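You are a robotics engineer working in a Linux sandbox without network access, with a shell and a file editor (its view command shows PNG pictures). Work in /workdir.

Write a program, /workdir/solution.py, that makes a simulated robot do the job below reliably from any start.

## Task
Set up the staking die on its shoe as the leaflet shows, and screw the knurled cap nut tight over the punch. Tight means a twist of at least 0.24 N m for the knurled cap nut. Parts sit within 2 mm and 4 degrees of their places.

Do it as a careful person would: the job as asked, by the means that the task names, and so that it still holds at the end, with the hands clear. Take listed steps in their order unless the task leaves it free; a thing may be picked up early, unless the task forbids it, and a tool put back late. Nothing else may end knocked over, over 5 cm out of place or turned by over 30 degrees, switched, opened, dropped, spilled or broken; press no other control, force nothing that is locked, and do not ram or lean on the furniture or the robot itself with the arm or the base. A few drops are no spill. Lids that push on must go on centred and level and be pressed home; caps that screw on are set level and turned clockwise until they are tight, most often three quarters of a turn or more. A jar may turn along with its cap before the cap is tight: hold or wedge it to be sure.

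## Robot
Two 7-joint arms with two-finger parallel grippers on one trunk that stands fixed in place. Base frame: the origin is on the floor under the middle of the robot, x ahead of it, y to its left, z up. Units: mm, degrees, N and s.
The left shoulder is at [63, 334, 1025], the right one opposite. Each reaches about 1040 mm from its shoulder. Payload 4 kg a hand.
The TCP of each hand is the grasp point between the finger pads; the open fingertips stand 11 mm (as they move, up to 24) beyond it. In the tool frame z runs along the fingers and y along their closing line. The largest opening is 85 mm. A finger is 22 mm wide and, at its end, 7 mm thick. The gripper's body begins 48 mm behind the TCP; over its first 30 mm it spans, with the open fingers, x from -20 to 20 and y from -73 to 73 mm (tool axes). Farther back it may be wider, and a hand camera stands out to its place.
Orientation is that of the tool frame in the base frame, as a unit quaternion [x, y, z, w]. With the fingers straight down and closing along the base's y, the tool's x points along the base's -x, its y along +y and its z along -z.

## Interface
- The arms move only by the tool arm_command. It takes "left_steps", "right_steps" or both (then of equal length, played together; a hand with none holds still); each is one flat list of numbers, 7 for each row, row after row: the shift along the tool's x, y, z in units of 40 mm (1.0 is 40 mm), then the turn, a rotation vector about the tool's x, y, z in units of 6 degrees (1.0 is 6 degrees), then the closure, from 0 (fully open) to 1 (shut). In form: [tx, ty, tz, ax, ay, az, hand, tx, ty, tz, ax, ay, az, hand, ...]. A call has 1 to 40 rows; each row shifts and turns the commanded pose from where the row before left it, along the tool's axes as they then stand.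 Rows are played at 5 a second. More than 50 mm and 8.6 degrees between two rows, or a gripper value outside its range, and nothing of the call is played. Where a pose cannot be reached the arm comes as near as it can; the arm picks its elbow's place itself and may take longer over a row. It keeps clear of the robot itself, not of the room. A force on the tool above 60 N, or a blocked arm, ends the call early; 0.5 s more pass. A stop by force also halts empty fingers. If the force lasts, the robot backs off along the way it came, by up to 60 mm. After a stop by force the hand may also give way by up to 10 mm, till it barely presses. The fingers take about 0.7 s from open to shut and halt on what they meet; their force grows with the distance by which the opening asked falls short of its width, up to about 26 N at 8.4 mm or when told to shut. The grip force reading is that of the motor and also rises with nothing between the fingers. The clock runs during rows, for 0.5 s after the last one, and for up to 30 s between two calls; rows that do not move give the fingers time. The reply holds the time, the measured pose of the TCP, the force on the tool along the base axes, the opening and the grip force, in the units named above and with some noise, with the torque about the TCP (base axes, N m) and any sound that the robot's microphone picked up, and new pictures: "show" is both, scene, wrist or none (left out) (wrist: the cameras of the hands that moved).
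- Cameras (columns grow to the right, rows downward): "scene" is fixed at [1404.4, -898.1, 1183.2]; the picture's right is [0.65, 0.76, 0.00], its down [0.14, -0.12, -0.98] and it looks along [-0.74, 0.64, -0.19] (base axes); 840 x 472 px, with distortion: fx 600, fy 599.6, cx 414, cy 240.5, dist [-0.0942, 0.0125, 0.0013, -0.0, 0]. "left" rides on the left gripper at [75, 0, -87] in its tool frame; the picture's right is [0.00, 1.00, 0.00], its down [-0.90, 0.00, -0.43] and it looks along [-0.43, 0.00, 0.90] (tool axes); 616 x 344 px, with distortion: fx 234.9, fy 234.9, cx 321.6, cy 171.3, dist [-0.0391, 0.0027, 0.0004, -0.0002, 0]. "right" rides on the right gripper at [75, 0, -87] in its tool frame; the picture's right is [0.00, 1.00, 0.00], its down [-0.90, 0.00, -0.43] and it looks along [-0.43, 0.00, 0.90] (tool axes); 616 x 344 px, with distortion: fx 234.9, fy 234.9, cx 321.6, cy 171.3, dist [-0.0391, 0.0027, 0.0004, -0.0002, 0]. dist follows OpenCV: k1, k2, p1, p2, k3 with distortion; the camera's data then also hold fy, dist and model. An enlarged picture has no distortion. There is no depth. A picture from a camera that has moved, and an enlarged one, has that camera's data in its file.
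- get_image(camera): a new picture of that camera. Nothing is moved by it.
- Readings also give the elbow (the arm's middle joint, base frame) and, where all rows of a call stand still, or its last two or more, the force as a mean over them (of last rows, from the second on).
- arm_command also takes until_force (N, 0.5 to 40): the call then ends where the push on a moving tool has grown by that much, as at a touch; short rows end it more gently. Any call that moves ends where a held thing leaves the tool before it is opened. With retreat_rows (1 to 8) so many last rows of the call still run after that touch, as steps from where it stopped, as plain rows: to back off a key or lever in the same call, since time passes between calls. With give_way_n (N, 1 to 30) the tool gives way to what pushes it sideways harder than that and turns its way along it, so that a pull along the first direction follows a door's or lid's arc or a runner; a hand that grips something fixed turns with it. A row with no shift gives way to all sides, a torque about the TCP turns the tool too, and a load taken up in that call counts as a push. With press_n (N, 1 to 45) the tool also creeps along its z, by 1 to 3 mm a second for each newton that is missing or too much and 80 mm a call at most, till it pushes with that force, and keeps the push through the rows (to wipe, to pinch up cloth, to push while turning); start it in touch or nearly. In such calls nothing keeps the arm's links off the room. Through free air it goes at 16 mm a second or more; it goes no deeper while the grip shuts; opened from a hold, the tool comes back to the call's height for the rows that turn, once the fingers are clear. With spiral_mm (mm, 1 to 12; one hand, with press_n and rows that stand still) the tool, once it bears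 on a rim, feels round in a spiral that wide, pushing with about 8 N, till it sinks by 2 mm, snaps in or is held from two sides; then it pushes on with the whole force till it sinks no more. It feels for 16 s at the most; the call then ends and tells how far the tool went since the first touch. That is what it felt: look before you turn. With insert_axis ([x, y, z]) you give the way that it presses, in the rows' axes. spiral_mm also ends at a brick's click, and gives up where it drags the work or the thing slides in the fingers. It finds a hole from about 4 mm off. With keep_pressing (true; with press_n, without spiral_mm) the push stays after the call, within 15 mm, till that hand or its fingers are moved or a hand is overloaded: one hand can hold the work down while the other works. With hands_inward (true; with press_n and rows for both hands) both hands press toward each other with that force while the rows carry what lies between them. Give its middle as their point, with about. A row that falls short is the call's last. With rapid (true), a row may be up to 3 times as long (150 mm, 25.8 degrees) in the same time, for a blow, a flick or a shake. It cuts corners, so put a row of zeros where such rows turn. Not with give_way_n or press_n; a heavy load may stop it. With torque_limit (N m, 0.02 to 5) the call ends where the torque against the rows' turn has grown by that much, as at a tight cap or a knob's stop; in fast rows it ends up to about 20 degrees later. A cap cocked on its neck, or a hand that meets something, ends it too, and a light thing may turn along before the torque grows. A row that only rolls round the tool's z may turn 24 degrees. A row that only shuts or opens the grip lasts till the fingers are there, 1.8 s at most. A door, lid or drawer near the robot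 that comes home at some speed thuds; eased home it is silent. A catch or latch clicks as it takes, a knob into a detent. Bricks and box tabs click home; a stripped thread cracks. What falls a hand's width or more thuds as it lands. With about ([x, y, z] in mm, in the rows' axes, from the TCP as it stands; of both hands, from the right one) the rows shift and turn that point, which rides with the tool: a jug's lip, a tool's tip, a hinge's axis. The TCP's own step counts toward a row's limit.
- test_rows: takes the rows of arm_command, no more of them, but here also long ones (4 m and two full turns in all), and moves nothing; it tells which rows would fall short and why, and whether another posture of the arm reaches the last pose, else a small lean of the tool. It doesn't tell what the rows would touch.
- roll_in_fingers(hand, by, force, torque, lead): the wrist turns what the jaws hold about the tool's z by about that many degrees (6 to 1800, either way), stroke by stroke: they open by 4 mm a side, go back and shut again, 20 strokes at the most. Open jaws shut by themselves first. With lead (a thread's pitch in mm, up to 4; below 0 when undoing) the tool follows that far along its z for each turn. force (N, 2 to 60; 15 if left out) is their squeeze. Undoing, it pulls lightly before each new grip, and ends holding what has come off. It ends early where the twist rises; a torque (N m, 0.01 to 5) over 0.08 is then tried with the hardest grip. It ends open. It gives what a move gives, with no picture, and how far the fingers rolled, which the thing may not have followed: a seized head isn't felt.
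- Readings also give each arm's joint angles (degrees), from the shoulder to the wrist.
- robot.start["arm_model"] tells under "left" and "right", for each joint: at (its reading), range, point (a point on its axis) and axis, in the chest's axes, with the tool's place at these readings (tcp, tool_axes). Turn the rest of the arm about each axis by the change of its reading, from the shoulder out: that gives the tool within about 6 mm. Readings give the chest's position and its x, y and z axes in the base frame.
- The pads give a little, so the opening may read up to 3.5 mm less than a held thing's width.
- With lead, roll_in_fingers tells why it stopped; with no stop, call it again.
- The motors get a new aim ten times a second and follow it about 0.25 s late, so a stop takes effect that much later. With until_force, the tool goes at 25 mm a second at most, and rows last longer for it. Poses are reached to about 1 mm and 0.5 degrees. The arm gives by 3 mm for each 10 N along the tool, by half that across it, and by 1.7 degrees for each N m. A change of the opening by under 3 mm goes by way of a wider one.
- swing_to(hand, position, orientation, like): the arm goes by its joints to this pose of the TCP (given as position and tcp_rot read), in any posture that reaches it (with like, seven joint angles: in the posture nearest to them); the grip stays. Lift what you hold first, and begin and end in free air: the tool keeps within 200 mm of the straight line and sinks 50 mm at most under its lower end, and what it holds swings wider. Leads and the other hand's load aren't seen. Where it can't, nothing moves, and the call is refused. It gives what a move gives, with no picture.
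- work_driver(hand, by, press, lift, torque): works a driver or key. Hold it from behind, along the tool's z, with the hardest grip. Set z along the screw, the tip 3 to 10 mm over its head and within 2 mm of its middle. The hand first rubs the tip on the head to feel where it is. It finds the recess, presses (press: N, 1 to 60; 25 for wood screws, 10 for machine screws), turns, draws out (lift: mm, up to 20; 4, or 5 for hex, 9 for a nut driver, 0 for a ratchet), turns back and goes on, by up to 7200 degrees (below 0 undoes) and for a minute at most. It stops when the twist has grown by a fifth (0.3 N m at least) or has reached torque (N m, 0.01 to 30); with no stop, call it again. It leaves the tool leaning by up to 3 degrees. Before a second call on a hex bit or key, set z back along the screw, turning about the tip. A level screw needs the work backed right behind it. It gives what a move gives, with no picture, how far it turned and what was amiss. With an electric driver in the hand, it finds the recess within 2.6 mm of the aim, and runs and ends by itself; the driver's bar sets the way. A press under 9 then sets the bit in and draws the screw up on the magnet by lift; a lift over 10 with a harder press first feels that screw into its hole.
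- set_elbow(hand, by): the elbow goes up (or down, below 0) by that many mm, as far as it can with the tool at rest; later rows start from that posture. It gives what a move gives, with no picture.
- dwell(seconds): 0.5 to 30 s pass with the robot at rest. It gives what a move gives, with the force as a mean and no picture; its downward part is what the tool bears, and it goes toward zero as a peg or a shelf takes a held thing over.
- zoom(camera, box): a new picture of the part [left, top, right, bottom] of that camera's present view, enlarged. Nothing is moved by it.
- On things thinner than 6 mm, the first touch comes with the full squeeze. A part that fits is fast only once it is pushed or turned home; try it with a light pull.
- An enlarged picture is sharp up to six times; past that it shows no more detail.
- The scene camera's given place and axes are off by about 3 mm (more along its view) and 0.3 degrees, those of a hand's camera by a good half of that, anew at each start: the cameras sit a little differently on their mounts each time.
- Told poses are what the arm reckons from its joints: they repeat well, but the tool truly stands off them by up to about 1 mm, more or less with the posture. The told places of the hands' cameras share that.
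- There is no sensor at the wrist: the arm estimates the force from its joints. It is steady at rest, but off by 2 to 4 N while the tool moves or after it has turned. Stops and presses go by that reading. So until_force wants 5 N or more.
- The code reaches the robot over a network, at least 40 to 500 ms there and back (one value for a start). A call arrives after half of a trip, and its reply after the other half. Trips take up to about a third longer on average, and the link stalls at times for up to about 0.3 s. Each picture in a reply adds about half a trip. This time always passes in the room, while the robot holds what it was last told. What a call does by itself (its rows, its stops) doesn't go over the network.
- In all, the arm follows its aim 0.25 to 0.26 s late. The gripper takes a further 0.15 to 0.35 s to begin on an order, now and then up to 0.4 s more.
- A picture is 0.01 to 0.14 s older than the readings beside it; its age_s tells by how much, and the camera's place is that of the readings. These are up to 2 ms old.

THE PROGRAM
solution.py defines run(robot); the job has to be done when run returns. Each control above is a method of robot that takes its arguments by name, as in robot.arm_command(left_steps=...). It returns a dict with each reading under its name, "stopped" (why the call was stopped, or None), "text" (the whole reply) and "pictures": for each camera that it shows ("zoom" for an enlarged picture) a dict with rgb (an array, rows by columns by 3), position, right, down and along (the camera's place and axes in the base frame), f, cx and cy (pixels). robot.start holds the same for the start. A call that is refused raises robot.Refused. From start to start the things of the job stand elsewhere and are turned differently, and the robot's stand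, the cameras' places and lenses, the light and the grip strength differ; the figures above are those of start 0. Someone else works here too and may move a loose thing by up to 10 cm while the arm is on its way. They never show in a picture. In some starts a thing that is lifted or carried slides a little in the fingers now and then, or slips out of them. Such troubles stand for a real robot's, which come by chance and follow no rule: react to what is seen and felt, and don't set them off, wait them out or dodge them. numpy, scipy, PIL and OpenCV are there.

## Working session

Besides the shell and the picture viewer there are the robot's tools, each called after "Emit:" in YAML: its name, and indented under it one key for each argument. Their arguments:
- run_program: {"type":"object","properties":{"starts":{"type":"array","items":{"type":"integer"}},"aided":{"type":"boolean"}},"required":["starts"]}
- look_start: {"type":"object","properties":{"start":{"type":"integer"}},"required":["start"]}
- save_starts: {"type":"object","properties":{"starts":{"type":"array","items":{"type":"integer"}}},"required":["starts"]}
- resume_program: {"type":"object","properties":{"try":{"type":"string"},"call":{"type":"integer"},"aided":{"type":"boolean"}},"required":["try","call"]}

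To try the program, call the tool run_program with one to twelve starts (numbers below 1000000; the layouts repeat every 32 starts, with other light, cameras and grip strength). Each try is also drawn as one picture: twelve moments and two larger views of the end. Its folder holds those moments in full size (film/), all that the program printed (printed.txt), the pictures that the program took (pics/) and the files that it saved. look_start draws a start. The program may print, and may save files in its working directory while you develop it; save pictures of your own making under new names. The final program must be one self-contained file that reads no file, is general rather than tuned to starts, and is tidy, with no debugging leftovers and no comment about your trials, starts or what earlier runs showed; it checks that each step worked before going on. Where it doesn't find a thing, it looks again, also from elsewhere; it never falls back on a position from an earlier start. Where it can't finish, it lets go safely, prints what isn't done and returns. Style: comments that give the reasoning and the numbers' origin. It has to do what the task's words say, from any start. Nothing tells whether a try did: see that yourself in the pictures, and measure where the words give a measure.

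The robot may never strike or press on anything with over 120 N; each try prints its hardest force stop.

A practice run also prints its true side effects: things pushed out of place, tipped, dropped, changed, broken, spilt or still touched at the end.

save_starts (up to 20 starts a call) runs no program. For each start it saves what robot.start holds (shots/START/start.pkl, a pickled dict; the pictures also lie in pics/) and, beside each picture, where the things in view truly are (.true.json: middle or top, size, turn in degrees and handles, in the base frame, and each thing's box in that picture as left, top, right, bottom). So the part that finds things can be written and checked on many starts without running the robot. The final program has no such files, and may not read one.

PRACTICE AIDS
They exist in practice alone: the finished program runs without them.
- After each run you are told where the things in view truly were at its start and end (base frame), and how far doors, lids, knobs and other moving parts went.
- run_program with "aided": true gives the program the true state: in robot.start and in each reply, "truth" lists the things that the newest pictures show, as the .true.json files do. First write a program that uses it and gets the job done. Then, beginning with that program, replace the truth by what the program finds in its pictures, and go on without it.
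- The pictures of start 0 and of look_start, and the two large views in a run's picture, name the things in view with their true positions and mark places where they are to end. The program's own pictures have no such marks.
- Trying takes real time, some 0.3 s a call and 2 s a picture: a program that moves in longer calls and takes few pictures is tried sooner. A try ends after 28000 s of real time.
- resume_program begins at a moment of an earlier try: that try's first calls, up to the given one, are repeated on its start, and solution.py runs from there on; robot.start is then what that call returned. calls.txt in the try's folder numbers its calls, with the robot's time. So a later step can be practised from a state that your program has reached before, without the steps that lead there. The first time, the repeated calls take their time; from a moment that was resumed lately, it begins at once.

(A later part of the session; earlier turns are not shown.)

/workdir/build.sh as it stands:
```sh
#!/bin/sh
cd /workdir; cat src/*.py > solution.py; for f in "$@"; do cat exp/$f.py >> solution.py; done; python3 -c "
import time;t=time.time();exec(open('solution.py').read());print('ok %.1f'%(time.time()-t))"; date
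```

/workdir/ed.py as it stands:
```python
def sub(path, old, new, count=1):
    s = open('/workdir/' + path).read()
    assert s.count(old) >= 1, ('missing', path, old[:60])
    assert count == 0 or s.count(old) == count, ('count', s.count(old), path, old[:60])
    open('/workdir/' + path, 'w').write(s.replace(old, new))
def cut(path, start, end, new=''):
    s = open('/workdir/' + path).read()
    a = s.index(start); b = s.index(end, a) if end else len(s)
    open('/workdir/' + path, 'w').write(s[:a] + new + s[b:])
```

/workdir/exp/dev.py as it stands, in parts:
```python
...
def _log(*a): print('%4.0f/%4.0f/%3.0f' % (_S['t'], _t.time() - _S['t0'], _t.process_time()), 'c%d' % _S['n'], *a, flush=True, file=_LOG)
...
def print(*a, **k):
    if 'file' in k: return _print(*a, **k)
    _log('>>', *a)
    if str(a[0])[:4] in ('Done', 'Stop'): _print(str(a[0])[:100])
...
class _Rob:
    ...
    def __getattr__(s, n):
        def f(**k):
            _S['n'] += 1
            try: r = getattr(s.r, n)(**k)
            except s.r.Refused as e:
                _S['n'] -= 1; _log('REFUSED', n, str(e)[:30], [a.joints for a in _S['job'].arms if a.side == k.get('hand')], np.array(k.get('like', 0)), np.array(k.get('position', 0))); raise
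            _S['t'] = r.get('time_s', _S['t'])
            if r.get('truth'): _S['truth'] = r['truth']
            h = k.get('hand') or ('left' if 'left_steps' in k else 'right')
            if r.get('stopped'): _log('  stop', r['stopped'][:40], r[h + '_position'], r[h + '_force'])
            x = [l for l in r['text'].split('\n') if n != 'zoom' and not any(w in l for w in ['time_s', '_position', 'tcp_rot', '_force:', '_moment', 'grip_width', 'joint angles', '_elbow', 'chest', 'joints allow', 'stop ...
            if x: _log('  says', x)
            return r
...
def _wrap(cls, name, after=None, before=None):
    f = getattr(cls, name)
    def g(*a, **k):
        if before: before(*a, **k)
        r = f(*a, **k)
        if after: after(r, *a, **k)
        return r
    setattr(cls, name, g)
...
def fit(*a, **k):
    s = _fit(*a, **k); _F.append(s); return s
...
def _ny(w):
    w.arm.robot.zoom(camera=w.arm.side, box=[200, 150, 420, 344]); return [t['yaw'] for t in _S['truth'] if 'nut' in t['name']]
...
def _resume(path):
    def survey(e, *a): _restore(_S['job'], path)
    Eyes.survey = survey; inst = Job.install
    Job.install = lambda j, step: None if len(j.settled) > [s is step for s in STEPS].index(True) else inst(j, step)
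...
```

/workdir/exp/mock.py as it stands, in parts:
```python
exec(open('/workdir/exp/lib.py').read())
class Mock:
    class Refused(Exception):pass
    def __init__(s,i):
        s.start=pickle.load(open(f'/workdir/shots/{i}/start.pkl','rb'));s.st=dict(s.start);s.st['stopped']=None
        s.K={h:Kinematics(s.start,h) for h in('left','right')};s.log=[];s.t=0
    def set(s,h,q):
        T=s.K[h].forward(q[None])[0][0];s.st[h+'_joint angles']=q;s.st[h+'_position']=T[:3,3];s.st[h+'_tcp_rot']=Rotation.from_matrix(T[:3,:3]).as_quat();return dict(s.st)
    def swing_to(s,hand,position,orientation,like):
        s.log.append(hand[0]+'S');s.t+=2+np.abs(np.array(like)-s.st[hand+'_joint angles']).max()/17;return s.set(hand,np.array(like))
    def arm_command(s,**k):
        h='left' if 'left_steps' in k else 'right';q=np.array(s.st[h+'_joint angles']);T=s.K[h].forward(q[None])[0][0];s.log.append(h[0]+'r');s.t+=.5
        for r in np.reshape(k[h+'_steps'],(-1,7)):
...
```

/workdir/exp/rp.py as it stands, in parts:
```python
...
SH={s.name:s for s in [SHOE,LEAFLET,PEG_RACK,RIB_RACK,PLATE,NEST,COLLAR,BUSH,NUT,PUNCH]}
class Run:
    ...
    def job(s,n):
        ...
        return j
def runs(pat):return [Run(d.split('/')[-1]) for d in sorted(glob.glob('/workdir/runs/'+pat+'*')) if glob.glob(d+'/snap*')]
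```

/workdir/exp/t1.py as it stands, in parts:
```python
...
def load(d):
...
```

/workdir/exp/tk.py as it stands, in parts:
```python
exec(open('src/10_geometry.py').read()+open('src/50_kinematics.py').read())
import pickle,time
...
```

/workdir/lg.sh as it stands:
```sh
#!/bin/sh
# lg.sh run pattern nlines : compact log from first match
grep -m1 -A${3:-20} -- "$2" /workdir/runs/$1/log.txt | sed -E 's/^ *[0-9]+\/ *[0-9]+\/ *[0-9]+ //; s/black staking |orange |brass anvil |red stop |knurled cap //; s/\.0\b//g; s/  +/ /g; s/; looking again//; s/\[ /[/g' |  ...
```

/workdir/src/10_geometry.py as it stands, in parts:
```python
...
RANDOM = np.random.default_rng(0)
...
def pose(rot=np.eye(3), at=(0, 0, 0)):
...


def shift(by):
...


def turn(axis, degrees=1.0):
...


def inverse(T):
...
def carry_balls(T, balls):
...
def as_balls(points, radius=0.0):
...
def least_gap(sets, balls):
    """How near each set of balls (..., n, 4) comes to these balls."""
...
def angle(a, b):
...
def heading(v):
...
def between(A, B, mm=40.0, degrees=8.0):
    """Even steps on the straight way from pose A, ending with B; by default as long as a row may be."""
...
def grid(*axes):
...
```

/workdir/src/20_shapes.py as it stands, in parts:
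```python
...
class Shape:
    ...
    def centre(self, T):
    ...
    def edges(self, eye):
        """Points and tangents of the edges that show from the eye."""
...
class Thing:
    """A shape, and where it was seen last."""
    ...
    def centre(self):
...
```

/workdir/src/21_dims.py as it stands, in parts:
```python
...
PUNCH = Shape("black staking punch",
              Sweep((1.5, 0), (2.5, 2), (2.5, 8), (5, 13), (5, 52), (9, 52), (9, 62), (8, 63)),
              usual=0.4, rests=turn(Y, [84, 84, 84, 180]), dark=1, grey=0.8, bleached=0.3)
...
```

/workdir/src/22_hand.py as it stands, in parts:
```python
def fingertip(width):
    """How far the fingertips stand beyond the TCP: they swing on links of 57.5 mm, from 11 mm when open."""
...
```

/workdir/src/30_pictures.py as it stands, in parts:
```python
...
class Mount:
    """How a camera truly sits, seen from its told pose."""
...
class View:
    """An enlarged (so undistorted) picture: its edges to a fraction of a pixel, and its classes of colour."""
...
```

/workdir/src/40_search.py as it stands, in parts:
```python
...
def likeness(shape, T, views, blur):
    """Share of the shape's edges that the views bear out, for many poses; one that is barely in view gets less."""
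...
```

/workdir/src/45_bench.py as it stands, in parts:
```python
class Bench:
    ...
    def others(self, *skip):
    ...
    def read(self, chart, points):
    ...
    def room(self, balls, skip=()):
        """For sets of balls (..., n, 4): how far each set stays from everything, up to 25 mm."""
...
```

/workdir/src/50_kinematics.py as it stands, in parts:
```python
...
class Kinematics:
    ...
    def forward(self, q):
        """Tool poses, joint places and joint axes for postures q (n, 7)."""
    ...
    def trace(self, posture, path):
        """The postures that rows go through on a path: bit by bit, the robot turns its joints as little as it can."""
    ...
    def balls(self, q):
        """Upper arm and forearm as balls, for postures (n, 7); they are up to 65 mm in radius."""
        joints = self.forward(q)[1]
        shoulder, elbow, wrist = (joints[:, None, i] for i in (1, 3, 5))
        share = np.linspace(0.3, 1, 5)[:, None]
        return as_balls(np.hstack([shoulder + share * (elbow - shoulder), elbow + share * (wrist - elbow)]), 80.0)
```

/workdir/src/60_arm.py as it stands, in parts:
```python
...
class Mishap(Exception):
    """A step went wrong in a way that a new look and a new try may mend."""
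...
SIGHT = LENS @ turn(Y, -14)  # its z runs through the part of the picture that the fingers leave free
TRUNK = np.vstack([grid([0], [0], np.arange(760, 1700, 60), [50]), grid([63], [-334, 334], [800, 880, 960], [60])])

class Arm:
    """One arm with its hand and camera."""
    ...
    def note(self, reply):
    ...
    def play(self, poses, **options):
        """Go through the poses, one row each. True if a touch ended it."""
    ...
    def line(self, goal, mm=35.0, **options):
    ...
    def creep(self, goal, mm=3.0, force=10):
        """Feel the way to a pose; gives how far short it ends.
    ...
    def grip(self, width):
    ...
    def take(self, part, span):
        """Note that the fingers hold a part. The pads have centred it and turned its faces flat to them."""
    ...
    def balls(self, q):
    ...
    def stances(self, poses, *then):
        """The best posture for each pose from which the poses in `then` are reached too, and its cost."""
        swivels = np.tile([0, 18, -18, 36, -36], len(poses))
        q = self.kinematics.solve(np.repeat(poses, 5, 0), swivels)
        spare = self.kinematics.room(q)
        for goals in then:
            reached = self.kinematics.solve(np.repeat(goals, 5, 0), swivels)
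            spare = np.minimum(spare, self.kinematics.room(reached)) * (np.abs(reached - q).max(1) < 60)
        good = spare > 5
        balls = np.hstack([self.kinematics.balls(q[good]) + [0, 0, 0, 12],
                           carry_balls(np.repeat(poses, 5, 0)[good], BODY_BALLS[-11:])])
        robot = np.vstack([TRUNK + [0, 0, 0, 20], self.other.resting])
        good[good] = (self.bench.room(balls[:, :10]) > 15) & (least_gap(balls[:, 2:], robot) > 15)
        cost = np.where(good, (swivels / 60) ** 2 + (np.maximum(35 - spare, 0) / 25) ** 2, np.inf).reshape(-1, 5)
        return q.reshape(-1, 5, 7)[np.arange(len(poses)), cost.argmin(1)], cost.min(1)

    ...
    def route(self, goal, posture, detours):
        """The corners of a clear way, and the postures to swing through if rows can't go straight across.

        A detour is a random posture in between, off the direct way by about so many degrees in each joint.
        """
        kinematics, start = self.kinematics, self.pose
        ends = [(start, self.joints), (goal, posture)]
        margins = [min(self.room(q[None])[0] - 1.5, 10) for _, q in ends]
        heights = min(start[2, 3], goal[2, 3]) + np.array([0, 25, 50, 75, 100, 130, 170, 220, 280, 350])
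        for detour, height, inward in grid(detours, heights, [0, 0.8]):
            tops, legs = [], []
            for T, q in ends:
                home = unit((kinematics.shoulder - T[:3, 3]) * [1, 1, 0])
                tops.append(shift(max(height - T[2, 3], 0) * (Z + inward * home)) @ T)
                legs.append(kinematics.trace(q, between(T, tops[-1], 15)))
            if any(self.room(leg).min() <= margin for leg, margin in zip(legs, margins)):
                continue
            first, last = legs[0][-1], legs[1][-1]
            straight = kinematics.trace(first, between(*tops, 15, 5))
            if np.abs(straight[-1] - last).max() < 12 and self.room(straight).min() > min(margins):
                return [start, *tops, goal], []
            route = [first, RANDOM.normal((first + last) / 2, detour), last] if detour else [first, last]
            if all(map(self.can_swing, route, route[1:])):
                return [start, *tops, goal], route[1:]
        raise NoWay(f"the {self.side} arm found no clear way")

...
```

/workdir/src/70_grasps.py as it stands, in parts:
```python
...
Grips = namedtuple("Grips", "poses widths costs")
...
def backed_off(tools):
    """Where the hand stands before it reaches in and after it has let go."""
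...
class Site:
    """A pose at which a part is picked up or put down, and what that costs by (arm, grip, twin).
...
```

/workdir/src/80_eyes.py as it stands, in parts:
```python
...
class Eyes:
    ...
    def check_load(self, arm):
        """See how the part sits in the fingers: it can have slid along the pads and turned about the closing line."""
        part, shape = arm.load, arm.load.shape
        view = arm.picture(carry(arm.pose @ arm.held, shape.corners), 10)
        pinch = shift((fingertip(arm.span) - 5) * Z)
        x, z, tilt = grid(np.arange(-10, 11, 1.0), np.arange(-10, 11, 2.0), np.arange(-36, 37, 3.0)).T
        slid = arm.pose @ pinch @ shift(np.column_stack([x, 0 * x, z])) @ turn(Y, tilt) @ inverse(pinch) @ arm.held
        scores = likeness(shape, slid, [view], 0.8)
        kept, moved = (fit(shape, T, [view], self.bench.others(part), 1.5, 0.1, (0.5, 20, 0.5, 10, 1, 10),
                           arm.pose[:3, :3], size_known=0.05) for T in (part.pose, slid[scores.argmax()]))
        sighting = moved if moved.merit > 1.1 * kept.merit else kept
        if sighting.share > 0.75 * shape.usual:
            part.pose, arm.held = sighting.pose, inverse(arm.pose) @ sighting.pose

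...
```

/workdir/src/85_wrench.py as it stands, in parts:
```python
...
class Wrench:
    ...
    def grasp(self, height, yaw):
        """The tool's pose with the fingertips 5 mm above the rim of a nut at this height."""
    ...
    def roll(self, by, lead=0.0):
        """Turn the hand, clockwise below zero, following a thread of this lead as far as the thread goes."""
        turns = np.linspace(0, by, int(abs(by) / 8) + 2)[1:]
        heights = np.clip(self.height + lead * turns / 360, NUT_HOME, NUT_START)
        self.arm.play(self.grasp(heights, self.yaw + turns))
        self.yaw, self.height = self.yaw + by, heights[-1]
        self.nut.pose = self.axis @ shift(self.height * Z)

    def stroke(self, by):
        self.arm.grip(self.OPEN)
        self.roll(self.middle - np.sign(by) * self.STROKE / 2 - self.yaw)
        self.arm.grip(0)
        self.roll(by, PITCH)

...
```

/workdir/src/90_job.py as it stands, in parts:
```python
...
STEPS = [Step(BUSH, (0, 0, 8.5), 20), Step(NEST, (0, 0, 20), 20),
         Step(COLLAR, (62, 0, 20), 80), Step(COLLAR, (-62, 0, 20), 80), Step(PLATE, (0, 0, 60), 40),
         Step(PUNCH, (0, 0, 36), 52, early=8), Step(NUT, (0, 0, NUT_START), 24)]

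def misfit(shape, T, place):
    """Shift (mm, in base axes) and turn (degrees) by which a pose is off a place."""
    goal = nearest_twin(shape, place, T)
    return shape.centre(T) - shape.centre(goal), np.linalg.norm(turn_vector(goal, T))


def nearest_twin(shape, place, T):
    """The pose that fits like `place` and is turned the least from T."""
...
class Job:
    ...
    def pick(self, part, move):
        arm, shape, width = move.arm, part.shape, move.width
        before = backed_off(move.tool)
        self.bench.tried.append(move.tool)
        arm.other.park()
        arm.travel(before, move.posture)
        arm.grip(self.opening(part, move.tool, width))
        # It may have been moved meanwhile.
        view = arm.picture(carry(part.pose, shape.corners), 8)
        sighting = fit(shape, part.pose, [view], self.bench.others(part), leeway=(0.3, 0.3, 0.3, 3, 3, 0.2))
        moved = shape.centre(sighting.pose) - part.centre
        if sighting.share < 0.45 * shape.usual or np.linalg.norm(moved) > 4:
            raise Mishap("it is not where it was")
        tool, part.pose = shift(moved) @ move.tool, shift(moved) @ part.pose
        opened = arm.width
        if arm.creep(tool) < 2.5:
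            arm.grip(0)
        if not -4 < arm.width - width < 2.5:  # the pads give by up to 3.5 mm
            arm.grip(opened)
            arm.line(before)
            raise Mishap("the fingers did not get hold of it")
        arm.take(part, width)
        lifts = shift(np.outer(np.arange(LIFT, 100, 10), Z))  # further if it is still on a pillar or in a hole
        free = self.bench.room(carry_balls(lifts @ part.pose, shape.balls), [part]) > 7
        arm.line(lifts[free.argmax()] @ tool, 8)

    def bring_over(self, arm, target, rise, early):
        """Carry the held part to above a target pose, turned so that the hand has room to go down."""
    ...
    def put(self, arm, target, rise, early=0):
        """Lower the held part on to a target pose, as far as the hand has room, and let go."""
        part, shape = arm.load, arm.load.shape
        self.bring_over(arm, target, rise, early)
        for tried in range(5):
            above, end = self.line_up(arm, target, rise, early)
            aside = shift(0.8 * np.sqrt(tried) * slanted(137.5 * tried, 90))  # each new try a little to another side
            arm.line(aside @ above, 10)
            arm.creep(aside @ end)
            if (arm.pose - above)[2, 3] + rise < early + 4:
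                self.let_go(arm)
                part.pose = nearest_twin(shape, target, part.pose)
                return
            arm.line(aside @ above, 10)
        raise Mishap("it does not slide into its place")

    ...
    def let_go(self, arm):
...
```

View /workdir/v/m.png

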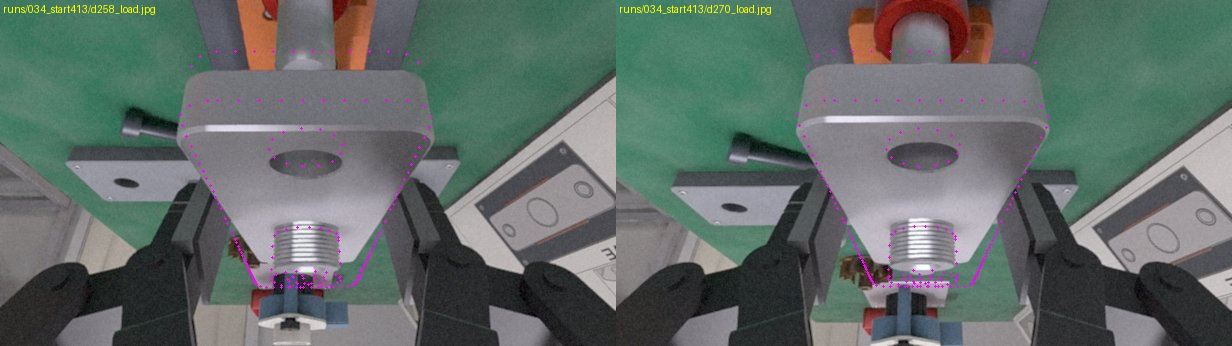

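```bash
cd /workdir && grep -E "c(27[3-6]|36[0-9]) " runs/034_start413/log.txt | cut -c14-150; cat > exp/t15.py <<'E'
exec(open('/workdir/exp/rp.py').read())
def mk(d):
    c=d['camera'];return View(dict(rgb=cv2.imdecode(d['png'],1),f=d['f'],cx=d['centre'][0],cy=d['centre'][1],right=c[:3,0],down=c[:3,1],along=c[:3,2],position=c[:3,3]),Mount(),d['covers'])
out=[];rng=np.random.default_rng(int(sys.argv[1]))
for f in sorted(glob.glob('/workdir/runs/03[24]*/rec.pkl'))[int(sys.argv[1])::2]:
  for r in pickle.load(open(f,'rb')):
    if r['kind']!='load' or not r['truth']:continue
    shape=SH[r['shape']];view=mk(r['views'][0]);oth=[Thing(SH[n],p) for n,p in r['others']];tool=r['tool']
    tc,tt=min(r['truth'],key=lambda t:np.linalg.norm(t[0]-shape.centre(r['pose'])))
    pinch=tool@shift((fingertip(r['span'])-5)*Z)
    def slid(p,T):return pinch@shift(p*[1,0,1])@turn(Y,p[...,1])@inverse(pinch)@T
    def F(T,w=1.5):return fit(shape,T,[view],oth,w,0.1,(0.5,20,0.5,10,1,10),tool[:3,:3],size_known=0.05)
    for pert in(0,1):
        T0=slid(rng.normal(0,[2.5,7,2.5]),r['before']) if pert else r['before'];res=[]
        kept=F(T0)
        g=slid(grid(np.arange(-10,11,1.),np.arange(-36,37,3.),np.arange(-10,11,2.)),T0);m=F(g[likeness(shape,g,[view],.8).argmax()]);res.append(m)
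        res.append(max(m,F(T0,4),key=lambda s:s.merit))
        p=RANDOM.normal(0,[4,12,4],(8,500,3))*np.linspace(.4,1.4,8)[:,None,None]
        for blur in(2,1.2,.7,.5):
            sc=likeness(shape,slid(p.reshape(-1,3),T0),[view],blur).reshape(8,-1);best=p[np.arange(8),sc.argmax(1)]
            p=best[:,None]+RANDOM.normal(0,blur*np.array([1,2,1]),(8,100,3))
        res.append(max([F(T,1) for T in slid(best,T0)],key=lambda s:s.merit))
        res.append(max(res[-1],F(T0,4),key=lambda s:s.merit))
        res=[m if m.merit>1.1*kept.merit else kept for m in res]+[max(res[-1],kept,key=lambda s:s.merit)]
        out.append((f.split('/')[-2],r['n'],shape.name,pert,[(np.linalg.norm(shape.centre(s.pose)-tc),abs(min(angle(s.pose[:3,2],Z),180-angle(s.pose[:3,2],Z))-min(tt,180-tt)),s.share,s.merit) for s in res]))
pickle.dump(out,open('/tmp/t15_%s.pkl'%sys.argv[1],'wb'))
E
cat > exp/t15s.py <<'E'
import pickle,numpy as np
np.set_printoptions(precision=2,suppress=True,linewidth=200)
o=pickle.load(open('/tmp/t15_0.pkl','rb'))+pickle.load(open('/tmp/t15_1.pkl','rb'))
for k in sorted({x[2] for x in o}):
  row=[]
  for p in(0,1):
    e=np.array([x[4] for x in o if x[2]==k and x[3]==p]);row+=[len(e),((e[...,0]>3.2)|(e[...,1]>2.2)).sum(0)]
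  print(k,*row)
for x in o:
    if x[4][-2][0]>3.2 or x[4][-2][1]>2.2:print(x[0][-3:],x[1],x[2][-5:],x[3],np.array(x[4][-2]))
E
export OMP_NUM_THREADS=1; time (python3 exp/t15.py 0 & python3 exp/t15.py 1; wait); python3 exp/t15s.py
```

```text
 c273   stop stopped in row 6 (left hand): the arm wa [537.4, 51.8, 840.3] [-2.9, 1.2, -4.4]
 c274   stop stopped in row 3 (left hand): the held t [508.3, 65.5, 894.8] [-1.4, -0.9, 1.3]
 c361 drift [ 1.  -0.2 -0.3] [ 0.3 -0.  -0.1] 0.42/963
 c361 inspect knurled cap nut True [565.4  55.4 837.3] y-161 t0.5 0.66/355 0.65/352 [([565.0, 55.0, 836.0], 0)]
 c365 creep short 0.2 [-0.2 -1.3 -1.5]
black staking punch 45 [11 10  9  8  6] 45 [10 10  5  5  4]
brass anvil bush 24 [0 0 0 0 0] 24 [1 1 0 0 0]
knurled cap nut 27 [3 3 3 3 1] 27 [5 3 5 3 2]
orange nest plate 23 [0 0 0 0 0] 23 [0 0 0 0 0]
punch plate 28 [0 0 0 0 0] 28 [0 0 0 0 0]
red stop collar 45 [0 0 0 0 0] 45 [1 1 0 0 0]
387 254 p nut 1 [ 3.55  4.5   0.38 90.47]
406 225 punch 0 [12.7   2.85  0.51 60.74]
406 288 punch 0 [ 5.66  7.36  0.44 55.31]
406 288 punch 1 [ 5.75  6.01  0.51 53.14]
406 291 punch 0 [ 8.48  1.7   0.38 50.57]
406 294 punch 0 [ 3.67  0.15  0.48 62.99]
406 297 punch 0 [14.17 15.65  0.5  61.44]
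406 297 punch 1 [14.17 15.64  0.5  61.44]
406 307 punch 0 [ 3.38  8.57  0.46 58.93]
406 309 punch 1 [ 3.04  7.07  0.41 49.84]
410 310 p nut 0 [  3.31   0.73   0.57 148.74]
410 310 p nut 1 [  3.31   0.73   0.57 148.75]
418 258 punch 0 [ 0.78  2.55  0.39 43.26]
418 258 punch 1 [ 0.79  2.58  0.39 43.21]
390 258 p nut 0 [  0.61   2.6    0.52 143.19]
407 224 punch 0 [ 6.96  3.03  0.45 60.29]
407 224 punch 1 [ 9.67  1.34  0.46 61.06]
413 343 p nut 0 [  1.96   2.58   0.5  132.32]
413 343 p nut 1 [  2.01   2.77   0.5  133.09]
real	4m32.859s
user	8m32.572s
sys	0m1.580s
```

```bash
cd /workdir && python3 - <<'E'
from ed import *
cut('src/80_eyes.py','        pinch = shift((fingertip','        if sighting.share > 0.75','''        pinch = arm.pose @ shift((fingertip(arm.span) - 5) * Z)

        def slid(by):
            return pinch @ shift(by * [1, 0, 1]) @ turn(Y, by[:, 1]) @ inverse(pinch) @ part.pose

        guesses = RANDOM.normal(0, [4, 12, 4], (8, 500, 3)) * np.linspace(0.3, 1.4, 8)[:, None, None]
        for blur in (2, 1.2, 0.7, 0.5):
            scores = likeness(shape, slid(guesses.reshape(-1, 3)), [view], blur)
            best = guesses[np.arange(8), scores.reshape(8, -1).argmax(1)]
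            guesses = RANDOM.normal(best[:, None], [blur, 2 * blur, blur], (8, 100, 3))
        sighting = max((fit(shape, T, [view], self.bench.others(part), 1.2, 0.1, (0.5, 20, 0.5, 10, 1, 10),
                            arm.pose[:3, :3], size_known=0.05) for T in (part.pose, *slid(best))),
                       key=lambda s: s.merit)
''')
cut('src/90_job.py','            if (arm.pose - above)[2, 3]','        raise Mishap("it does not slide','''            # If it stops short, it is lifted for another try; if it is wedged, it is let go to settle by itself.
            if (arm.pose - above)[2, 3] + rise < early + 4 or arm.creep(aside @ above, 5, PULL) > 5:
                self.let_go(arm)
                part.pose = nearest_twin(shape, target, part.pose)
                return
''')
sub('src/90_job.py','''        arm.line(lifts[free.argmax()] @ tool, 8)
''','''        if arm.creep(lifts[free.argmax()] @ tool, 5, PULL) > 10:
            self.let_go(arm)
            raise Mishap("it does not come free")
''')
sub('src/90_job.py','''

def misfit(''','''PULL = 20  # N, the most that a part is pulled with; the heaviest weighs 4


def misfit(''')
sub('exp/dev.py',"            if r.get('stopped'):","            if np.linalg.norm(r.get(h + '_force', 0)) > 15 and n != 'zoom': _log('  FORCE', r[h + '_force'])\n            if r.get('stopped'):")
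E
grep -h -A3 "took 5[12]" runs/034_start41[0-2]/log.txt | grep creep | cut -c14-; cat > exp/q.py <<'E'
_resume('/workdir/runs/034_start413/snap361.gz')
def _st(r, w, *a):
    if abs(a[0]) > 2 and w.arm.closure < 1: return
    _log('roll', round(a[0]), _ny(w) if abs(a[0]) > 2 else '', w.arm.force, '%.2f' % w.arm.moment[2], (w.arm.pose - w.grasp(w.height, w.yaw))[:3, 3], w.arm.width)
_wrap(Wrench, 'roll', _st); _wrap(Wrench, 'screw_on', None, lambda w: _log('yaw0', _ny(w)))
E
./build.sh dev q
```

```text
 c219 creep short 1.9 [ 1.  -4.2  2.2]
 c220 creep short 1.4 [-1.   0.8  1.2]
 c257 creep short 2.0 [-1.   0.7  0.6]
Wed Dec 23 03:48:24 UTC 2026
```

Emit:
resume_program:
  try: "034_start413"
  call: 361
  aided: true

```text
start 413: the program ran to its end; ended at 955 s after 147 calls; force stops 0; side effects: none; picture: runs/035_start413/film.png
truly, at the start (base frame, mm): brass anvil bush middle [548.0, -74.0, 752.0], turned -115.0 degrees; orange nest plate middle [414.0, -112.0, 759.0], turned -104.0 degrees; punch plate middle [445.0, 96.0, 765.0], turned -122.0 degrees; black staking punch middle [657.0, -44.0, 747.0], turned -33.0 degrees; red stop collar middle [539.0, -170.0, 760.0], turned -12.0 degrees; red stop collar middle [821.0, -121.0, 760.0], turned -149.0 degrees; knurled cap nut middle [781.0, -34.0, 752.0], turned 50.0 degrees; leaflet middle [631.0, 332.0, 873.0], turned -11.0 degrees
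truly, at the end (base frame, mm): brass anvil bush middle [565.0, 55.0, 760.0], turned -37.0 degrees; orange nest plate middle [565.0, 55.0, 768.0], turned 0.0 degrees; punch plate middle [565.0, 55.0, 814.0], turned 180.0 degrees; red stop collar middle [503.0, 55.0, 780.0], turned 19.0 degrees; red stop collar middle [627.0, 55.0, 780.0], turned -153.0 degrees; knurled cap nut middle [565.0, 55.0, 830.0], turned 4.0 degrees
Done: the die is set up, and the cap nut is home and stands a twist of 0.59 N m.
```

```bash
cd /workdir && ./lg.sh 035_start413 yaw0 30 110; grep -E "twist|roll -198" runs/035_start413/log.txt | cut -c14-
```

```text
c5 yaw0 [36]
c8 roll 0 [-2.3 -1.6 -0.6] 0.04 [0.3 -0.5 -0.7] 47.9
c11 roll -240 [156] [-4.8 -2.5 -0.3] 0.22 [-0.3 0. 0.2] 36.1
c16 roll -240 [-84] [-6.6 0. 2.8] 0.14 [-0.8 -0.3 0.5] 35.7
c21 roll -240 [36] [-7.9 0.3 1.9] 0.12 [-1.1 -0.6 0.5] 35.7
c26 roll -240 [157] [-9.6 0.7 2.4] 0.08 [-1.6 -1.2 0.8] 36.1
c31 roll -240 [-83] [-12.4 -1.4 2.3] 0.04 [-1.9 -0.9 -0.2] 35.7
c35 FORCE [-17, 1.2, 4.5]
c36 roll -240 [102] [-17. 1.2 4.5] 0.20 [-1.9 -1.7 0.8] 36.1
c40 FORCE [-17.7, -1.9, 2.7]
c41 roll -198 [28] [-17.7 -1.9 2.7] 0.26 [-1.5 -3.4 -0.9] 35.7
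c42 FORCE [-16.4, -6.8, 1]
c42 roll -1 [-16.4 -6.8 1. ] 0.36 [-1.6 -3. -0.9] 35.7
c43 FORCE [-18.4, -9.7, -1.6]
c43 roll -1 [-18.4 -9.7 -1.6] 0.25 [-1.6 -3. -0.9] 35.7
c44 FORCE [-19.9, -12.7, -2.6]
c44 roll -1 [-19.9 -12.7 -2.6] 0.32 [-1.6 -2.9 -0.8] 35.7
c45 FORCE [-20.9, -15.9, -4.1]
c45 roll -1 [-20.9 -15.9 -4.1] 0.28 [-1.2 -2.5 -0.5] 35.7
c46 FORCE [-22.3, -18.6, -5]
c46 roll -1 [-22.3 -18.6 -5. ] 0.50 [-1.1 -2.4 -0.4] 35.7
c47 FORCE [-22.6, -20.7, -6.9]
c47 roll -1 [-22.6 -20.7 -6.9] 0.47 [-1. -2. -0.3] 35.7
c48 FORCE [-22, -21.6, -6]
c48 roll -1 [-22. -21.6 -6. ] 0.48 [-1.1 -0.5 -0. ] 35.7
c49 FORCE [-23.5, -21.1, -6.3]
c49 roll -1 [-23.5 -21.1 -6.3] 0.37 [-0.7 -0.1 0.3] 36.1
c50 FORCE [-24.1, -19.9, -6.4]
c50 roll -1 [-24.1 -19.9 -6.4] 0.32 [-0.7 0. 0.3] 36.1
c51 FORCE [-24.5, -18.9, -4.9]
c51 roll -1 [-24.5 -18.9 -4.9] 0.11 [-0.1 0.6 0.3] 36.1
 c41 roll -198 [28.0] [-17.7  -1.9   2.7] 0.26 [-1.5 -3.4 -0.9] 35.7
 c89 roll -198 [10.0] [-4.7 -1.3 -0.2] 0.60 [-0.4  0.6  0.3] 35.7
 c135 twist 0.59 left [32.0]
 c144 >> Done: the die is set up, and the cap nut is home and stands a twist of 0.59 N m.
```

```bash
cd /workdir && cat > exp/t14.py <<'E'
exec(open('/workdir/exp/rp.py').read())
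_,rows=pickle.load(open('runs/035_start413/rows.pkl','rb'));ax=[r for r in rows if r[0]==10][0][4][-1][:2,3]
for n,side,q,T,poses,q1,T1 in rows:
    if 5<=n<=41:print(n,len(poses),(T1[:2,3]-ax).round(1),T1[2,3].round(1),round(heading(T1[:3,1])),angle(T1[:3,2],-Z).round(1),end=' | ' if n%5 else '\n')
E
python3 exp/t14.py; grep -n "commanded" -r exp/*.py | head -3
```

```text
7 2 [-0.2  0.3] 852.8 0 0.3 | 8 1 [ 0.3 -0.5] 851.7 0 0.4 | 9 2 [-0.4 -0.9] 852.6 0 0.2 | 10 31 [-0.3  0. ] 851.6 120 0.1
12 2 [0.5 0.6] 851.4 120 0.1 | 13 31 [-0.3 -0.3] 851.4 0 0.1 | 14 2 [-0.5  0.1] 851.9 0 0.1 | 15 31 [-0.8 -0.3] 850.9 120 0.1
17 2 [-0.7 -0.4] 851.0 120 0.2 | 18 31 [ 1.5 -0.1] 850.8 0 0.5 | 19 2 [-0.3 -0.2] 850.8 0 0.5 | 20 31 [-1.1 -0.6] 849.9 120 0.1
22 2 [-1.1 -0.6] 849.9 120 0.1 | 23 31 [2.5 0.9] 850.4 0 0.3 | 24 2 [-0.5  0.4] 850.4 0 0.3 | 25 31 [-1.6 -1.2] 849.2 120 0.2
27 2 [-1.6 -1.2] 849.2 120 0.2 | 28 31 [4.7 1.3] 847.7 0 0.5 | 29 2 [-0.1  0.8] 848.4 0 0.5 | 30 31 [-1.9 -0.9] 847.2 120 0.1
32 2 [-2.  -0.9] 847.2 120 0.2 | 33 31 [5.5 2.2] 848.2 0 0.8 | 34 2 [-0.4  1. ] 848.3 0 0.5 | 35 31 [-1.9 -1.7] 847.2 120 0.3
37 2 [-2.  -1.7] 847.2 120 0.3 | 38 31 [6.  3.3] 845.8 0 0.6 | 39 2 [-0.3  1.8] 846.2 0 0.6 | 40 25 [-1.5 -3.4] 845.5 162 0.2
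```

```bash
cd /workdir && python3 - <<'E'
from ed import *
sub('src/85_wrench.py','''        self.arm.play(self.grasp(heights, self.yaw + turns))
''','''        # The nut draws the hand a little aside. Steering against that would build up a side load that binds the thread.
        aside = self.arm.pose @ inverse(self.grasp(self.height, self.yaw))
        self.arm.play(aside @ self.grasp(heights, self.yaw + turns))
''')
sub('src/85_wrench.py','''        self.arm.grip(0)
''','''        self.arm.line(self.grasp(self.height, self.yaw))
        self.arm.grip(0)
''')
sub('src/90_job.py',"the most that a part is pulled with; the heaviest weighs 4","the most that a part is pulled with; several times the weight of any")
E
./build.sh dev q
```

```text
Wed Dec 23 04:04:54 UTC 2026
```

Emit:
resume_program:
  try: "034_start413"
  call: 361
  aided: true

```text
start 413: the program ran to its end; ended at 961 s after 155 calls; force stops 0; side effects: none; picture: runs/036_start413/film.png
truly, at the start (base frame, mm): brass anvil bush middle [548.0, -74.0, 752.0], turned -115.0 degrees; orange nest plate middle [414.0, -112.0, 759.0], turned -104.0 degrees; punch plate middle [445.0, 96.0, 765.0], turned -122.0 degrees; black staking punch middle [657.0, -44.0, 747.0], turned -33.0 degrees; red stop collar middle [539.0, -170.0, 760.0], turned -12.0 degrees; red stop collar middle [821.0, -121.0, 760.0], turned -149.0 degrees; knurled cap nut middle [781.0, -34.0, 752.0], turned 50.0 degrees; leaflet middle [631.0, 332.0, 873.0], turned -11.0 degrees
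truly, at the end (base frame, mm): brass anvil bush middle [565.0, 55.0, 760.0], turned -37.0 degrees; orange nest plate middle [565.0, 55.0, 768.0], turned 0.0 degrees; punch plate middle [565.0, 55.0, 814.0], turned 180.0 degrees; black staking punch middle [565.0, 55.0, 807.0], turned -179.0 degrees; red stop collar middle [503.0, 55.0, 780.0], turned 19.0 degrees; red stop collar middle [627.0, 55.0, 780.0], turned -153.0 degrees; knurled cap nut middle [565.0, 55.0, 830.0], turned 0.0 degrees
Done: the die is set up, and the cap nut is home and stands a twist of 0.56 N m.
```

```bash
cd /workdir && grep -E "twist|roll -[12][0-9]|yaw0|moments|FORCE" runs/036_start413/log.txt | cut -c14- | head -20;  grep "roll -1 " runs/036_start413/log.txt | cut -c14- | awk 'NR%10==0'
```

```text
 c5 yaw0 [36.0]
 c12 roll -240 [156.0] [-4.9 -3.8  0.6] 0.37 [-1.1 -0.6  0.5] 36.1
 c18 roll -240 [-85.0] [-4.  -2.4  0.5] 0.29 [-0.7 -0.3 -0. ] 35.7
 c24 roll -240 [35.0] [-5.  -4.2 -0.8] 0.06 [-0.6 -0.3 -0.7] 35.7
 c30 roll -240 [155.0] [-5.6 -2.7 -0.4] 0.25 [-0.9 -0.7 -0. ] 36.1
 c36 roll -240 [-85.0] [-2.7 -0.6  0.1] 0.24 [-0.3 -0.3  0.1] 35.7
 c42 roll -240 [35.0] [-1.  -5.3  1. ] 0.23 [-0.9 -0.3  0.3] 35.7
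 c48 roll -198 [10.0] [-2.9 -1.5  0.2] 0.67 [-0.3  0.9  0.9] 35.7
 c78 moments [61 59 79 65 58 40 64 73 89 78]
 c91 moments [18 18 14 18]
 c97 roll -198 [3.0] [-1.7 -1.2  1.3] 0.44 [0.  1.6 0.1] 36.1
 c127 moments [33 52 59 77 67 61 48 56 64 79]
 c140 moments [22 12 11 18]
 c143 twist 0.56 left [36.0]
 c152 >> Done: the die is set up, and the cap nut is home and stands a twist of 0.56 N m.
 c58 roll -1  [-1.8 -2.8 -1.6] 0.63 [-0.3  0.8  0.8] 36.1
 c68 roll -1  [-0.6 -2.1 -1.6] 0.63 [-0.3  0.4  0.8] 35.7
 c78 roll -1  [-2.2 -2.3  0.2] 0.60 [0.  0.4 0.8] 36.1
 c89 roll -1  [-0.8 -2.5  1.3] 0.27 [-0.3  0.5 -0.2] 47.9
 c105 roll -1  [-1.2 -2.6  2.2] 0.52 [-0.7 -0.3  0.1] 35.7
 c115 roll -1  [-2.3 -2.5  0.1] 0.55 [-0.4  0.1 -0. ] 36.1
 c125 roll -1  [-1.9 -1.6  1.2] 0.66 [-0.1  0.  -0. ] 35.7
 c136 roll -1  [-1.8 -1.7 -0.1] 0.17 [-0.1 -0.1 -0.5] 47.9
```

```bash
cd /workdir && ./lg.sh 034_start409 "inspect black" 14 135 | grep -v drift; echo; ./lg.sh 034_start412 "inspect black" 20 135 | grep -v -e drift -e creep
```

```text
c266 inspect punch True [575.4 204.1 746.8] y19 t84.2 0.58/257 0.58/257 [([576, 203, 747], 84)]
c266 plan left cost 1.9 w18 lean 9 th 75 
c271 creep short 0.5 [0.6 -0.6 2. ]
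c272 took 18.1 last look 0.44/95
c276 load shift [0. -0.5 0.1] turn [-0.3 0.1 -1. ] [515.3 55.7 868.5] y49 t1.2 0.54/105 0.54/105 [([516, 55, 869], 1)]
c277 >> punch: it has slid too far in the fingers
c280 load shift [-0.3 -0. 0. ] turn [-0. -0.2 -0.1] [463.2 -67.9 776.8] y0 t84.3 0.49/94 0.49/94 [([464, -69, 777], 84)]
c283 creep short 0.9 [-0.1 -1. -0.3]
c296 inspect punch True [464.8 -67.2 746.9] y0 t84.2 0.58/258 0.58/255 [([465, -68, 747], 84)]
c296 plan right cost 1 w18 lean 9 th 75 
c302 creep short 1.1 [0.7 2.2 -1.6]
c303 took 17 last look 0.49/109
c305 REFUSED swing_to it found no way there; nothing [array([28. , 38.3, -1.1, 74.2, -3.8, 75.8, -27.3])] [8.5 58.2 0.1 80.8 -72.6 85.4
c310 load shift [-0.4 0.7 0.6] turn [0. -0.1 0.2] [514.9 57. 866.8] y124 t0.4 0.50/91 0.50/91 [([515, 56, 866], 1)]

c278 inspect punch True [409.3 170.4 746.8] y102 t84.5 0.54/231 0.53/227 [([410, 171, 747], 84)]
c278 plan left cost 10.1 w63 lean 5 th 90 STATION [564. 276. 746.6] y-90 t84
c286 took 62.8 last look 0.57/136
c289 stop stopped (left hand): the held thing left [387.5, 225.9, 846.7] [2.7, 0.9, 0.8]
c289 >> punch: it slipped out of the fingers
c297 add punch [330.2 300.4 748.7] y-69 t77.9 0.46/183 0.45/183
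c305 inspect punch True [329.8 300.4 748.7] y-69 t77.3 0.60/259 0.60/258 [([330, 301, 749], 77)]
c305 plan right cost 0.7 w18 lean 2 th 75 
c313 took 17.9 last look 0.51/121
c314 >> punch: it can't be put there as it is held
c317 load shift [0.5 1.1 -0.4] turn [-0.1 -0. 0.5] [447. 302.3 777.1] y135 t83.7 0.50/98 0.49/98 [([447, 303, 777], 84)]
c331 inspect punch True [449.5 306.3 746.7] y135 t84.3 0.61/273 0.61/272 [([450, 307, 747], 84)]
c331 plan left cost 1.6 w18 lean 9 th 75 
c338 took 17.9 last look 0.59/143
c344 load shift [-0.2 -0.1 0.1] turn [0.1 -0.6 -0.5] [515.3 154.1 867.3] y25 t0.7 0.60/124 0.60/124 [([515, 154, 868], 1)]
```

```bash
cd /workdir && cat > exp/t10.py <<'E'
exec(open('/workdir/exp/rp.py').read())
for name,sn,tk,cn in(('034_start409',266,272,277),('034_start412',305,313,314)):
    R=Run(name);j=R.job(sn);part=[t for t in j.bench.things if t.shape is PUNCH][-1]
    st=STEPS[5];target=j.eyes.shoe.pose@shift(st.place)
    for n,side,q,T,poses,q1,T1 in R.rows:
        b=j.arms[side=='right']
        if sn<n<=cn:
            b.note(b.robot.set(side,q1))
            if n==tk:b.take(part,18);a=b
    a.width=18;a.other.note(a.robot.set(a.other.side,a.other.stances(a.other.rest[None])[0][0]))
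    site=Site([a],part,shift(8*Z)@target,52,Grips(inverse(a.held)[None],[18],[0]));print(site.costs[0,0,0]);tools=site.tools[0]
    print('room',j.bench.room(carry_balls(tools,site.hands[0]),[part]).round(1));print('stance',a.stances(tools,backed_off(tools),shift(52*Z)@tools)[1].round(1))
    for r in R.rec:
        if r['n']==276 and r['kind']=='load':
            q=a.stances(r['tool'][None])[0];print(q,a.room(q),a.joints,a.room(a.joints[None]));tool=nearest_twin(PUNCH,target,r['pose'])@inverse(r['pose'])@r['tool']
            print(j.bench.room(carry_balls(shift(np.outer(np.arange(-1.5,12),Z))@tool,site.hands[0]),[part]))
E
export OMP_NUM_THREADS=1; time python3 exp/t10.py
```

```text
0.013015745802535734
room [  2.5   2.5   2.5   2.5   0.8   2.5   2.5   0.1   2.5  -6.  -36.8 -51.8 -50.  -31.5   2.3   2.5   0.8   2.5   2.5   0.1   2.5   2.5   2.5   2.5]
stance [inf inf inf inf inf inf inf inf inf inf inf inf inf inf inf inf inf inf inf 1.1 0.3 0.5 inf inf]
[[  66.31   57.99    0.     90.14   68.46   85.28 -149.53]] [9.11] [  79.8   59.7   22.8   90.7   55.3   71.4 -141.8] [-14.72]
[-5.33 -4.33 -3.33 -2.33 -1.33 -0.33  0.67  1.49  2.19  2.95  3.73  4.52  5.36  6.22]
0.012621902506590336
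room [  3.4 -17.5 -26.9 -19.4   3.4   3.4   2.2   2.4   3.4   3.4   1.1   3.4   3.4   3.4   3.4   3.4   2.4   3.4   2.2   2.4   3.4   3.4   1.1   3.4]
stance [inf inf inf inf inf inf inf inf 0.1 0.1 0.3 inf 0.7 0.2 0.  0.  0.1 inf inf inf inf inf inf inf]
real	0m0.809s
user	0m0.479s
sys	0m0.106s
```

```bash
cd /workdir && cat > exp/t10.py <<'E'
exec(open('/workdir/exp/rp.py').read())
def why(a,q):
    b=a.balls(q[None]);r=[a.bench.room(b[:,[i]],[a.load])[0] for i in range(b.shape[1])];o=a.other.balls(a.other.joints[None])[0]
    return 'bench %.0f@%d trunk %.0f other %.0f'%(min(r),np.argmin(r)-len(r),least_gap(b,TRUNK)[0],least_gap(b,o)[0])
for name,sn,tk,cn in(('034_start409',266,272,277),('034_start412',305,313,314)):
    R=Run(name);j=R.job(sn);part=[t for t in j.bench.things if t.shape is PUNCH][-1]
    st=STEPS[5];target=j.eyes.shoe.pose@shift(st.place)
    for n,side,q,T,poses,q1,T1 in R.rows:
        b=j.arms[side=='right']
        if sn<n<=cn:
            b.note(b.robot.set(side,q1))
            if n==tk:b.take(part,18);a=b;a.other.note(a.robot.set(a.other.side,a.other.stances(a.other.rest[None])[0][0]))
            if n>=tk:a.width=18;print(n,len(poses),q1,why(a,q1),'pred',a.kinematics.trace(q,poses)[-1].round())
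    print(open(R.d+'/calls.txt').read().split('\n')[tk:cn])
    if '412' in name:
        rt=Arm.route
        def route(a,g,q,d):
            print(q.round(),why(a,q),end=' ')
            try:r=rt(a,g,q,d);print('ok');return r
            except NoWay:print('no');raise
        Arm.route=route;j.bring_over(a,target,60,8)
E
export OMP_NUM_THREADS=1; time python3 exp/t10.py 2>&1 | head -14
```

```text
272 2 [  4.9  55.8  -9.4  71.4   3.8  61.2 -32. ] bench -0@-44 trunk 30 other 509 pred [  5.  56.  -9.  71.   4.  61. -32.]
273 4 [  4.9  53.3  -9.5  70.3   3.5  64.6 -32. ] bench 16@-117 trunk 31 other 508 pred [  5.  53. -10.  70.   3.  65. -32.]
274 21 [  79.8   59.7   22.8   90.7   55.3   71.4 -141.8] bench 9@-93 trunk -5 other 141 pred [  74.   58.   12.   91.   62.   78. -147.]
['273 567.4 s arm_command', '274 572.9 s arm_command', '275 574.1 s dwell', '276 574.4 s zoom', '277 574.9 s zoom']
313 2 [64.2 62.8 -0.4 52.2 -1.5 63.5 47.6] bench -0@-90 trunk 28 other 48 pred [64. 63. -0. 52. -1. 64. 48.]
314 4 [64.2 60.7 -0.5 51.1 -1.3 66.7 47.4] bench 25@-196 trunk 29 other 23 pred [64. 61. -0. 51. -1. 67. 47.]
['314 619.2 s arm_command']
[ 18.  60.   0.  84. -86.  74. -37.] bench 8@-93 trunk 27 other 381 no
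[  21.   55.    0.  102. -106.   67.  -23.] bench 8@-93 trunk 31 other 376 no
[ 63.  61. -21.  90. 103.  85.  34.] bench 8@-91 trunk 30 other 127 no
[  27.   52.   -0.  116. -132.   66.  -10.] bench 8@-92 trunk 34 other 363 no
[ 18.  60.   0.  84. -86.  74. -37.] bench 8@-93 trunk 27 other 381 no
[  21.   55.    0.  102. -106.   67.  -23.] bench 8@-93 trunk 31 other 376 no
[ 18.  68.   0.  62. -73.  87. -49.] bench 8@-93 trunk 21 other 383 no
real	0m25.213s
user	0m24.011s
sys	0m0.861s
```

```bash
cd /workdir && python3 - <<'E'
from ed import *
cut('src/50_kinematics.py','        share = np.linspace(0.3',None,'''        upper, fore = np.split(np.arange(3, 13)[:, None] / 6, [4])
        return as_balls(np.hstack([shoulder + upper * (elbow - shoulder), elbow + (fore - 1) * (wrist - elbow)]), 80.0)


''')
sub('src/50_kinematics.py','"""Upper arm and forearm as balls, for postures (n, 7); they are up to 65 mm in radius."""','"""The arm from the middle of its upper half to the wrist, as balls; it is up to 65 mm in radius."""')
sub('src/60_arm.py','least_gap(balls[:, 2:], robot)','least_gap(balls, robot)')
sub('src/60_arm.py','[800, 880, 960], [60]','range(780, 1021, 80), [60]')
E
export OMP_NUM_THREADS=1; python3 exp/t10.py 2>&1 | sed -n '3p;8,9p'; cat > exp/t16.py <<'E'
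exec(open('/workdir/exp/rp.py').read())
E=[]
for R in runs('034'):
    j=R.job(min(R.snaps));(nn,off),=j.bench.walls;w=[]
    for n,side,q,T,poses,q1,T1 in R.rows:
        K=j.arms[side=='right'].kinematics;w.append((off+5-(K.balls(q1[None])[0,:,:3]@nn).max()-65,n))
        if len(poses)<8 or np.linalg.norm((T1-poses[-1])[:3,3])>4:continue
        p=K.trace(q,poses)[-1];e=K.forward(np.array([p,q1]))[1][:,3];E.append((np.linalg.norm(e[0]-e[1]),R.name[-3:],n,len(poses),q.round(),q1.round(),(q1-p).round()))
    print('%.0f@%d'%min(w),end=' ')
print(len(E),np.quantile([e[0] for e in E],[.5,.9,.99]))
for e in sorted(E,key=lambda e:-e[0])[:7]:print(round(e[0]),*e[1:])
E
python3 exp/t16.py | sed 's/\. / /g; s/  */ /g'
```

```text
274 21 [  79.8   59.7   22.8   90.7   55.3   71.4 -141.8] bench 9@-93 trunk -5 other 157 pred [  74.   58.   12.   91.   62.   78. -147.]
[ 18.  60.   0.  84. -86.  74. -37.] bench 8@-93 trunk 72 other 381 no
[  21.   55.    0.  102. -106.   67.  -23.] bench 8@-93 trunk 72 other 376 no
108@473 35@5 57@240 98@254 56@295 59@51 54@52 40@6 121@502 2@6 60@51 148@42 715 [ 2.13 5.29 33.92]
64 410 249 30 [ 3 67 -2 40 -10 86 18.] [ 70 68 36 76 36 77 -128.] [ 9 3 18 1 -13 -8 8.]
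59 411 45 22 [ 14 27 -39 123 99 32 -8.] [ 3 44 7 90 -58 66 128.] [-11 -2 -19 -1 10 -10 -5.]
47 413 105 19 [-14 -20 0 95 -5 85 14.] [ -4 57 -11 92 -60 51 138.] [ -8 1 -13 -0 9 -8 -4.]
40 409 274 21 [ 5 53 -10 70 4 65 -32.] [ 80 60 23 91 55 71 -142.] [ 6 1 11 -0 -7 -6 5.]
39 417 266 12 [ 2 70 -1 83 -76 87 -26.] [ 76 35 52 97 -43 44 -99.] [ 7 3 12 1 -11 4 8.]
37 420 42 14 [ 59 57 1 78 53 80 -112.] [-14 28 -49 109 52 39 -3.] [ -8 4 -12 -0 9 5 -7.]
36 408 195 10 [ 12 58 -1 90 -84 56 -37.] [ 60 51 50 73 -54 62 -124.] [ 5 3 11 -0 -9 5 4.]
```

```bash
cd /workdir && cat >> exp/t16.py <<'E'
d=np.array([(e[0],np.abs(e[4]-e[5]).max(),np.abs(e[4]-e[5]).max()/e[3],np.abs(e[4]-e[5])[:6].max()) for e in E])
for c,edges in((1,[0,40,70,100,130,400]),(3,[0,20,40,60,80,400]),(2,[0,3,5,7,9,50])):print([(a,np.sum(m:=(d[:,c]>=a)&(d[:,c]<b)),np.quantile(d[m,0],[.9,1]).round()) for a,b in zip(edges,edges[1:])])
R=Run('034_start417');j=R.job(min(R.snaps));K=j.arms[0].kinematics;print(j.bench.walls,K.forward(np.array([R.start['left_joint angles']]))[1][0,[3,5]])
for r in R.rows[:5]:print(r[0],r[1],r[5],K.forward(r[5][None])[1][0,3])
E
export OMP_NUM_THREADS=1; python3 exp/t16.py | tail -n +9 | sed 's/\. / /g; s/  */ /g; s/np.int64//g; s/array//g'
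```

```text
[(0, (310), ([3., 6.])), (40, (158), ([ 6., 14.])), (70, (47), ([11., 39.])), (100, (20), ([37., 47.])), (130, (180), ([ 7., 64.]))]
[(0, (210), ([3., 5.])), (20, (137), ([ 4., 11.])), (40, (270), ([ 7., 36.])), (60, (84), ([11., 64.])), (80, (14), ([13., 59.]))]Traceback (most recent call last):
  File "/workdir/exp/t16.py", line 13, in <module>
    for c,edges in((1,[0,40,70,100,130,400]),(3,[0,20,40,60,80,400]),(2,[0,3,5,7,9,50])):print([(a,np.sum(m:=(d[:,c]>=a)&(d[:,c]<b)),np.quantile(d[m,0],[.9,1]).round()) for a,b in zip(edges,edges[1:])])
                                                                                                                                     ~~~~~~~~~~~^^^^^^^^^^^^^^^
    return _quantile_unchecked(
        a, q, axis, out, overwrite_input, method, keepdims, weights)
    return _ureduce(a,
                    func=_quantile_ureduce_func,
    ...<5 lines>...
                    overwrite_input=overwrite_input,
                    method=method)
    r = func(a, **kwargs)
    result = _quantile(arr,
                       quantiles=q,
    ...<2 lines>...
                       out=out,
                       weights=wgt)
    slices_having_nans = np.isnan(arr[-1, ...])
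                                  ~~~^^^^^^^^^
IndexError: index -1 is out of bounds for axis 0 with size 0
```

```bash
cd /workdir && python3 - <<'E'
from ed import *
sub('src/60_arm.py','''            straight = kinematics.trace(first, between(*tops, 15, 5))
            if np.abs(straight[-1] - last).max() < 12 and self.room(straight).min() > min(margins):
                return [start, *tops, goal], []
''','''            if np.abs(last - first).max() < 70:  # on longer ways, rows take the elbow where they like
                straight = kinematics.trace(first, between(*tops, 15, 5))
                if np.abs(straight[-1] - last).max() < 8 and self.room(straight).min() > min(margins):
                    return [start, *tops, goal], []
''')
sub('exp/t16.py',",(2,[0,3,5,7,9,50])","")
E
export OMP_NUM_THREADS=1; python3 exp/t16.py | tail -n 6 | sed 's/\. / /g; s/  */ /g; s/np.int64//g; s/array//g'; head -8 runs/034_start417/calls.txt | tr '\n' ';'
```

```text
 [ 500.68 210.16 1349.87]]
1 right [ -7.9 30.9 -46.7 75.2 22.2 83.1 142.9] [ 268.99 366.38 1388.31]
6 left [-22.1 34.4 -68.2 76.5 31.7 89.2 137.4] [ 272.12 426.24 1375.39]
11 right [ 29.9 4.1 0.6 97.5 8.8 63.6 -32.3] [ 88.69 319.5 1444.59]
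15 left [ 27.5 4.3 -2.3 97.4 9.1 63.7 -32.8] [ 90.12 320.2 1444.5 ]
19 left [ 29 14.7 6.2 89.2 10.9 52.9 -28.2] [ 156.46 282.51 1431.72]
1 1.3 s arm_command;2 11.2 s swing_to;3 12.3 s dwell;4 12.4 s zoom;5 12.6 s zoom;6 13.6 s arm_command;7 23.2 s swing_to;8 24.3 s dwell;
```

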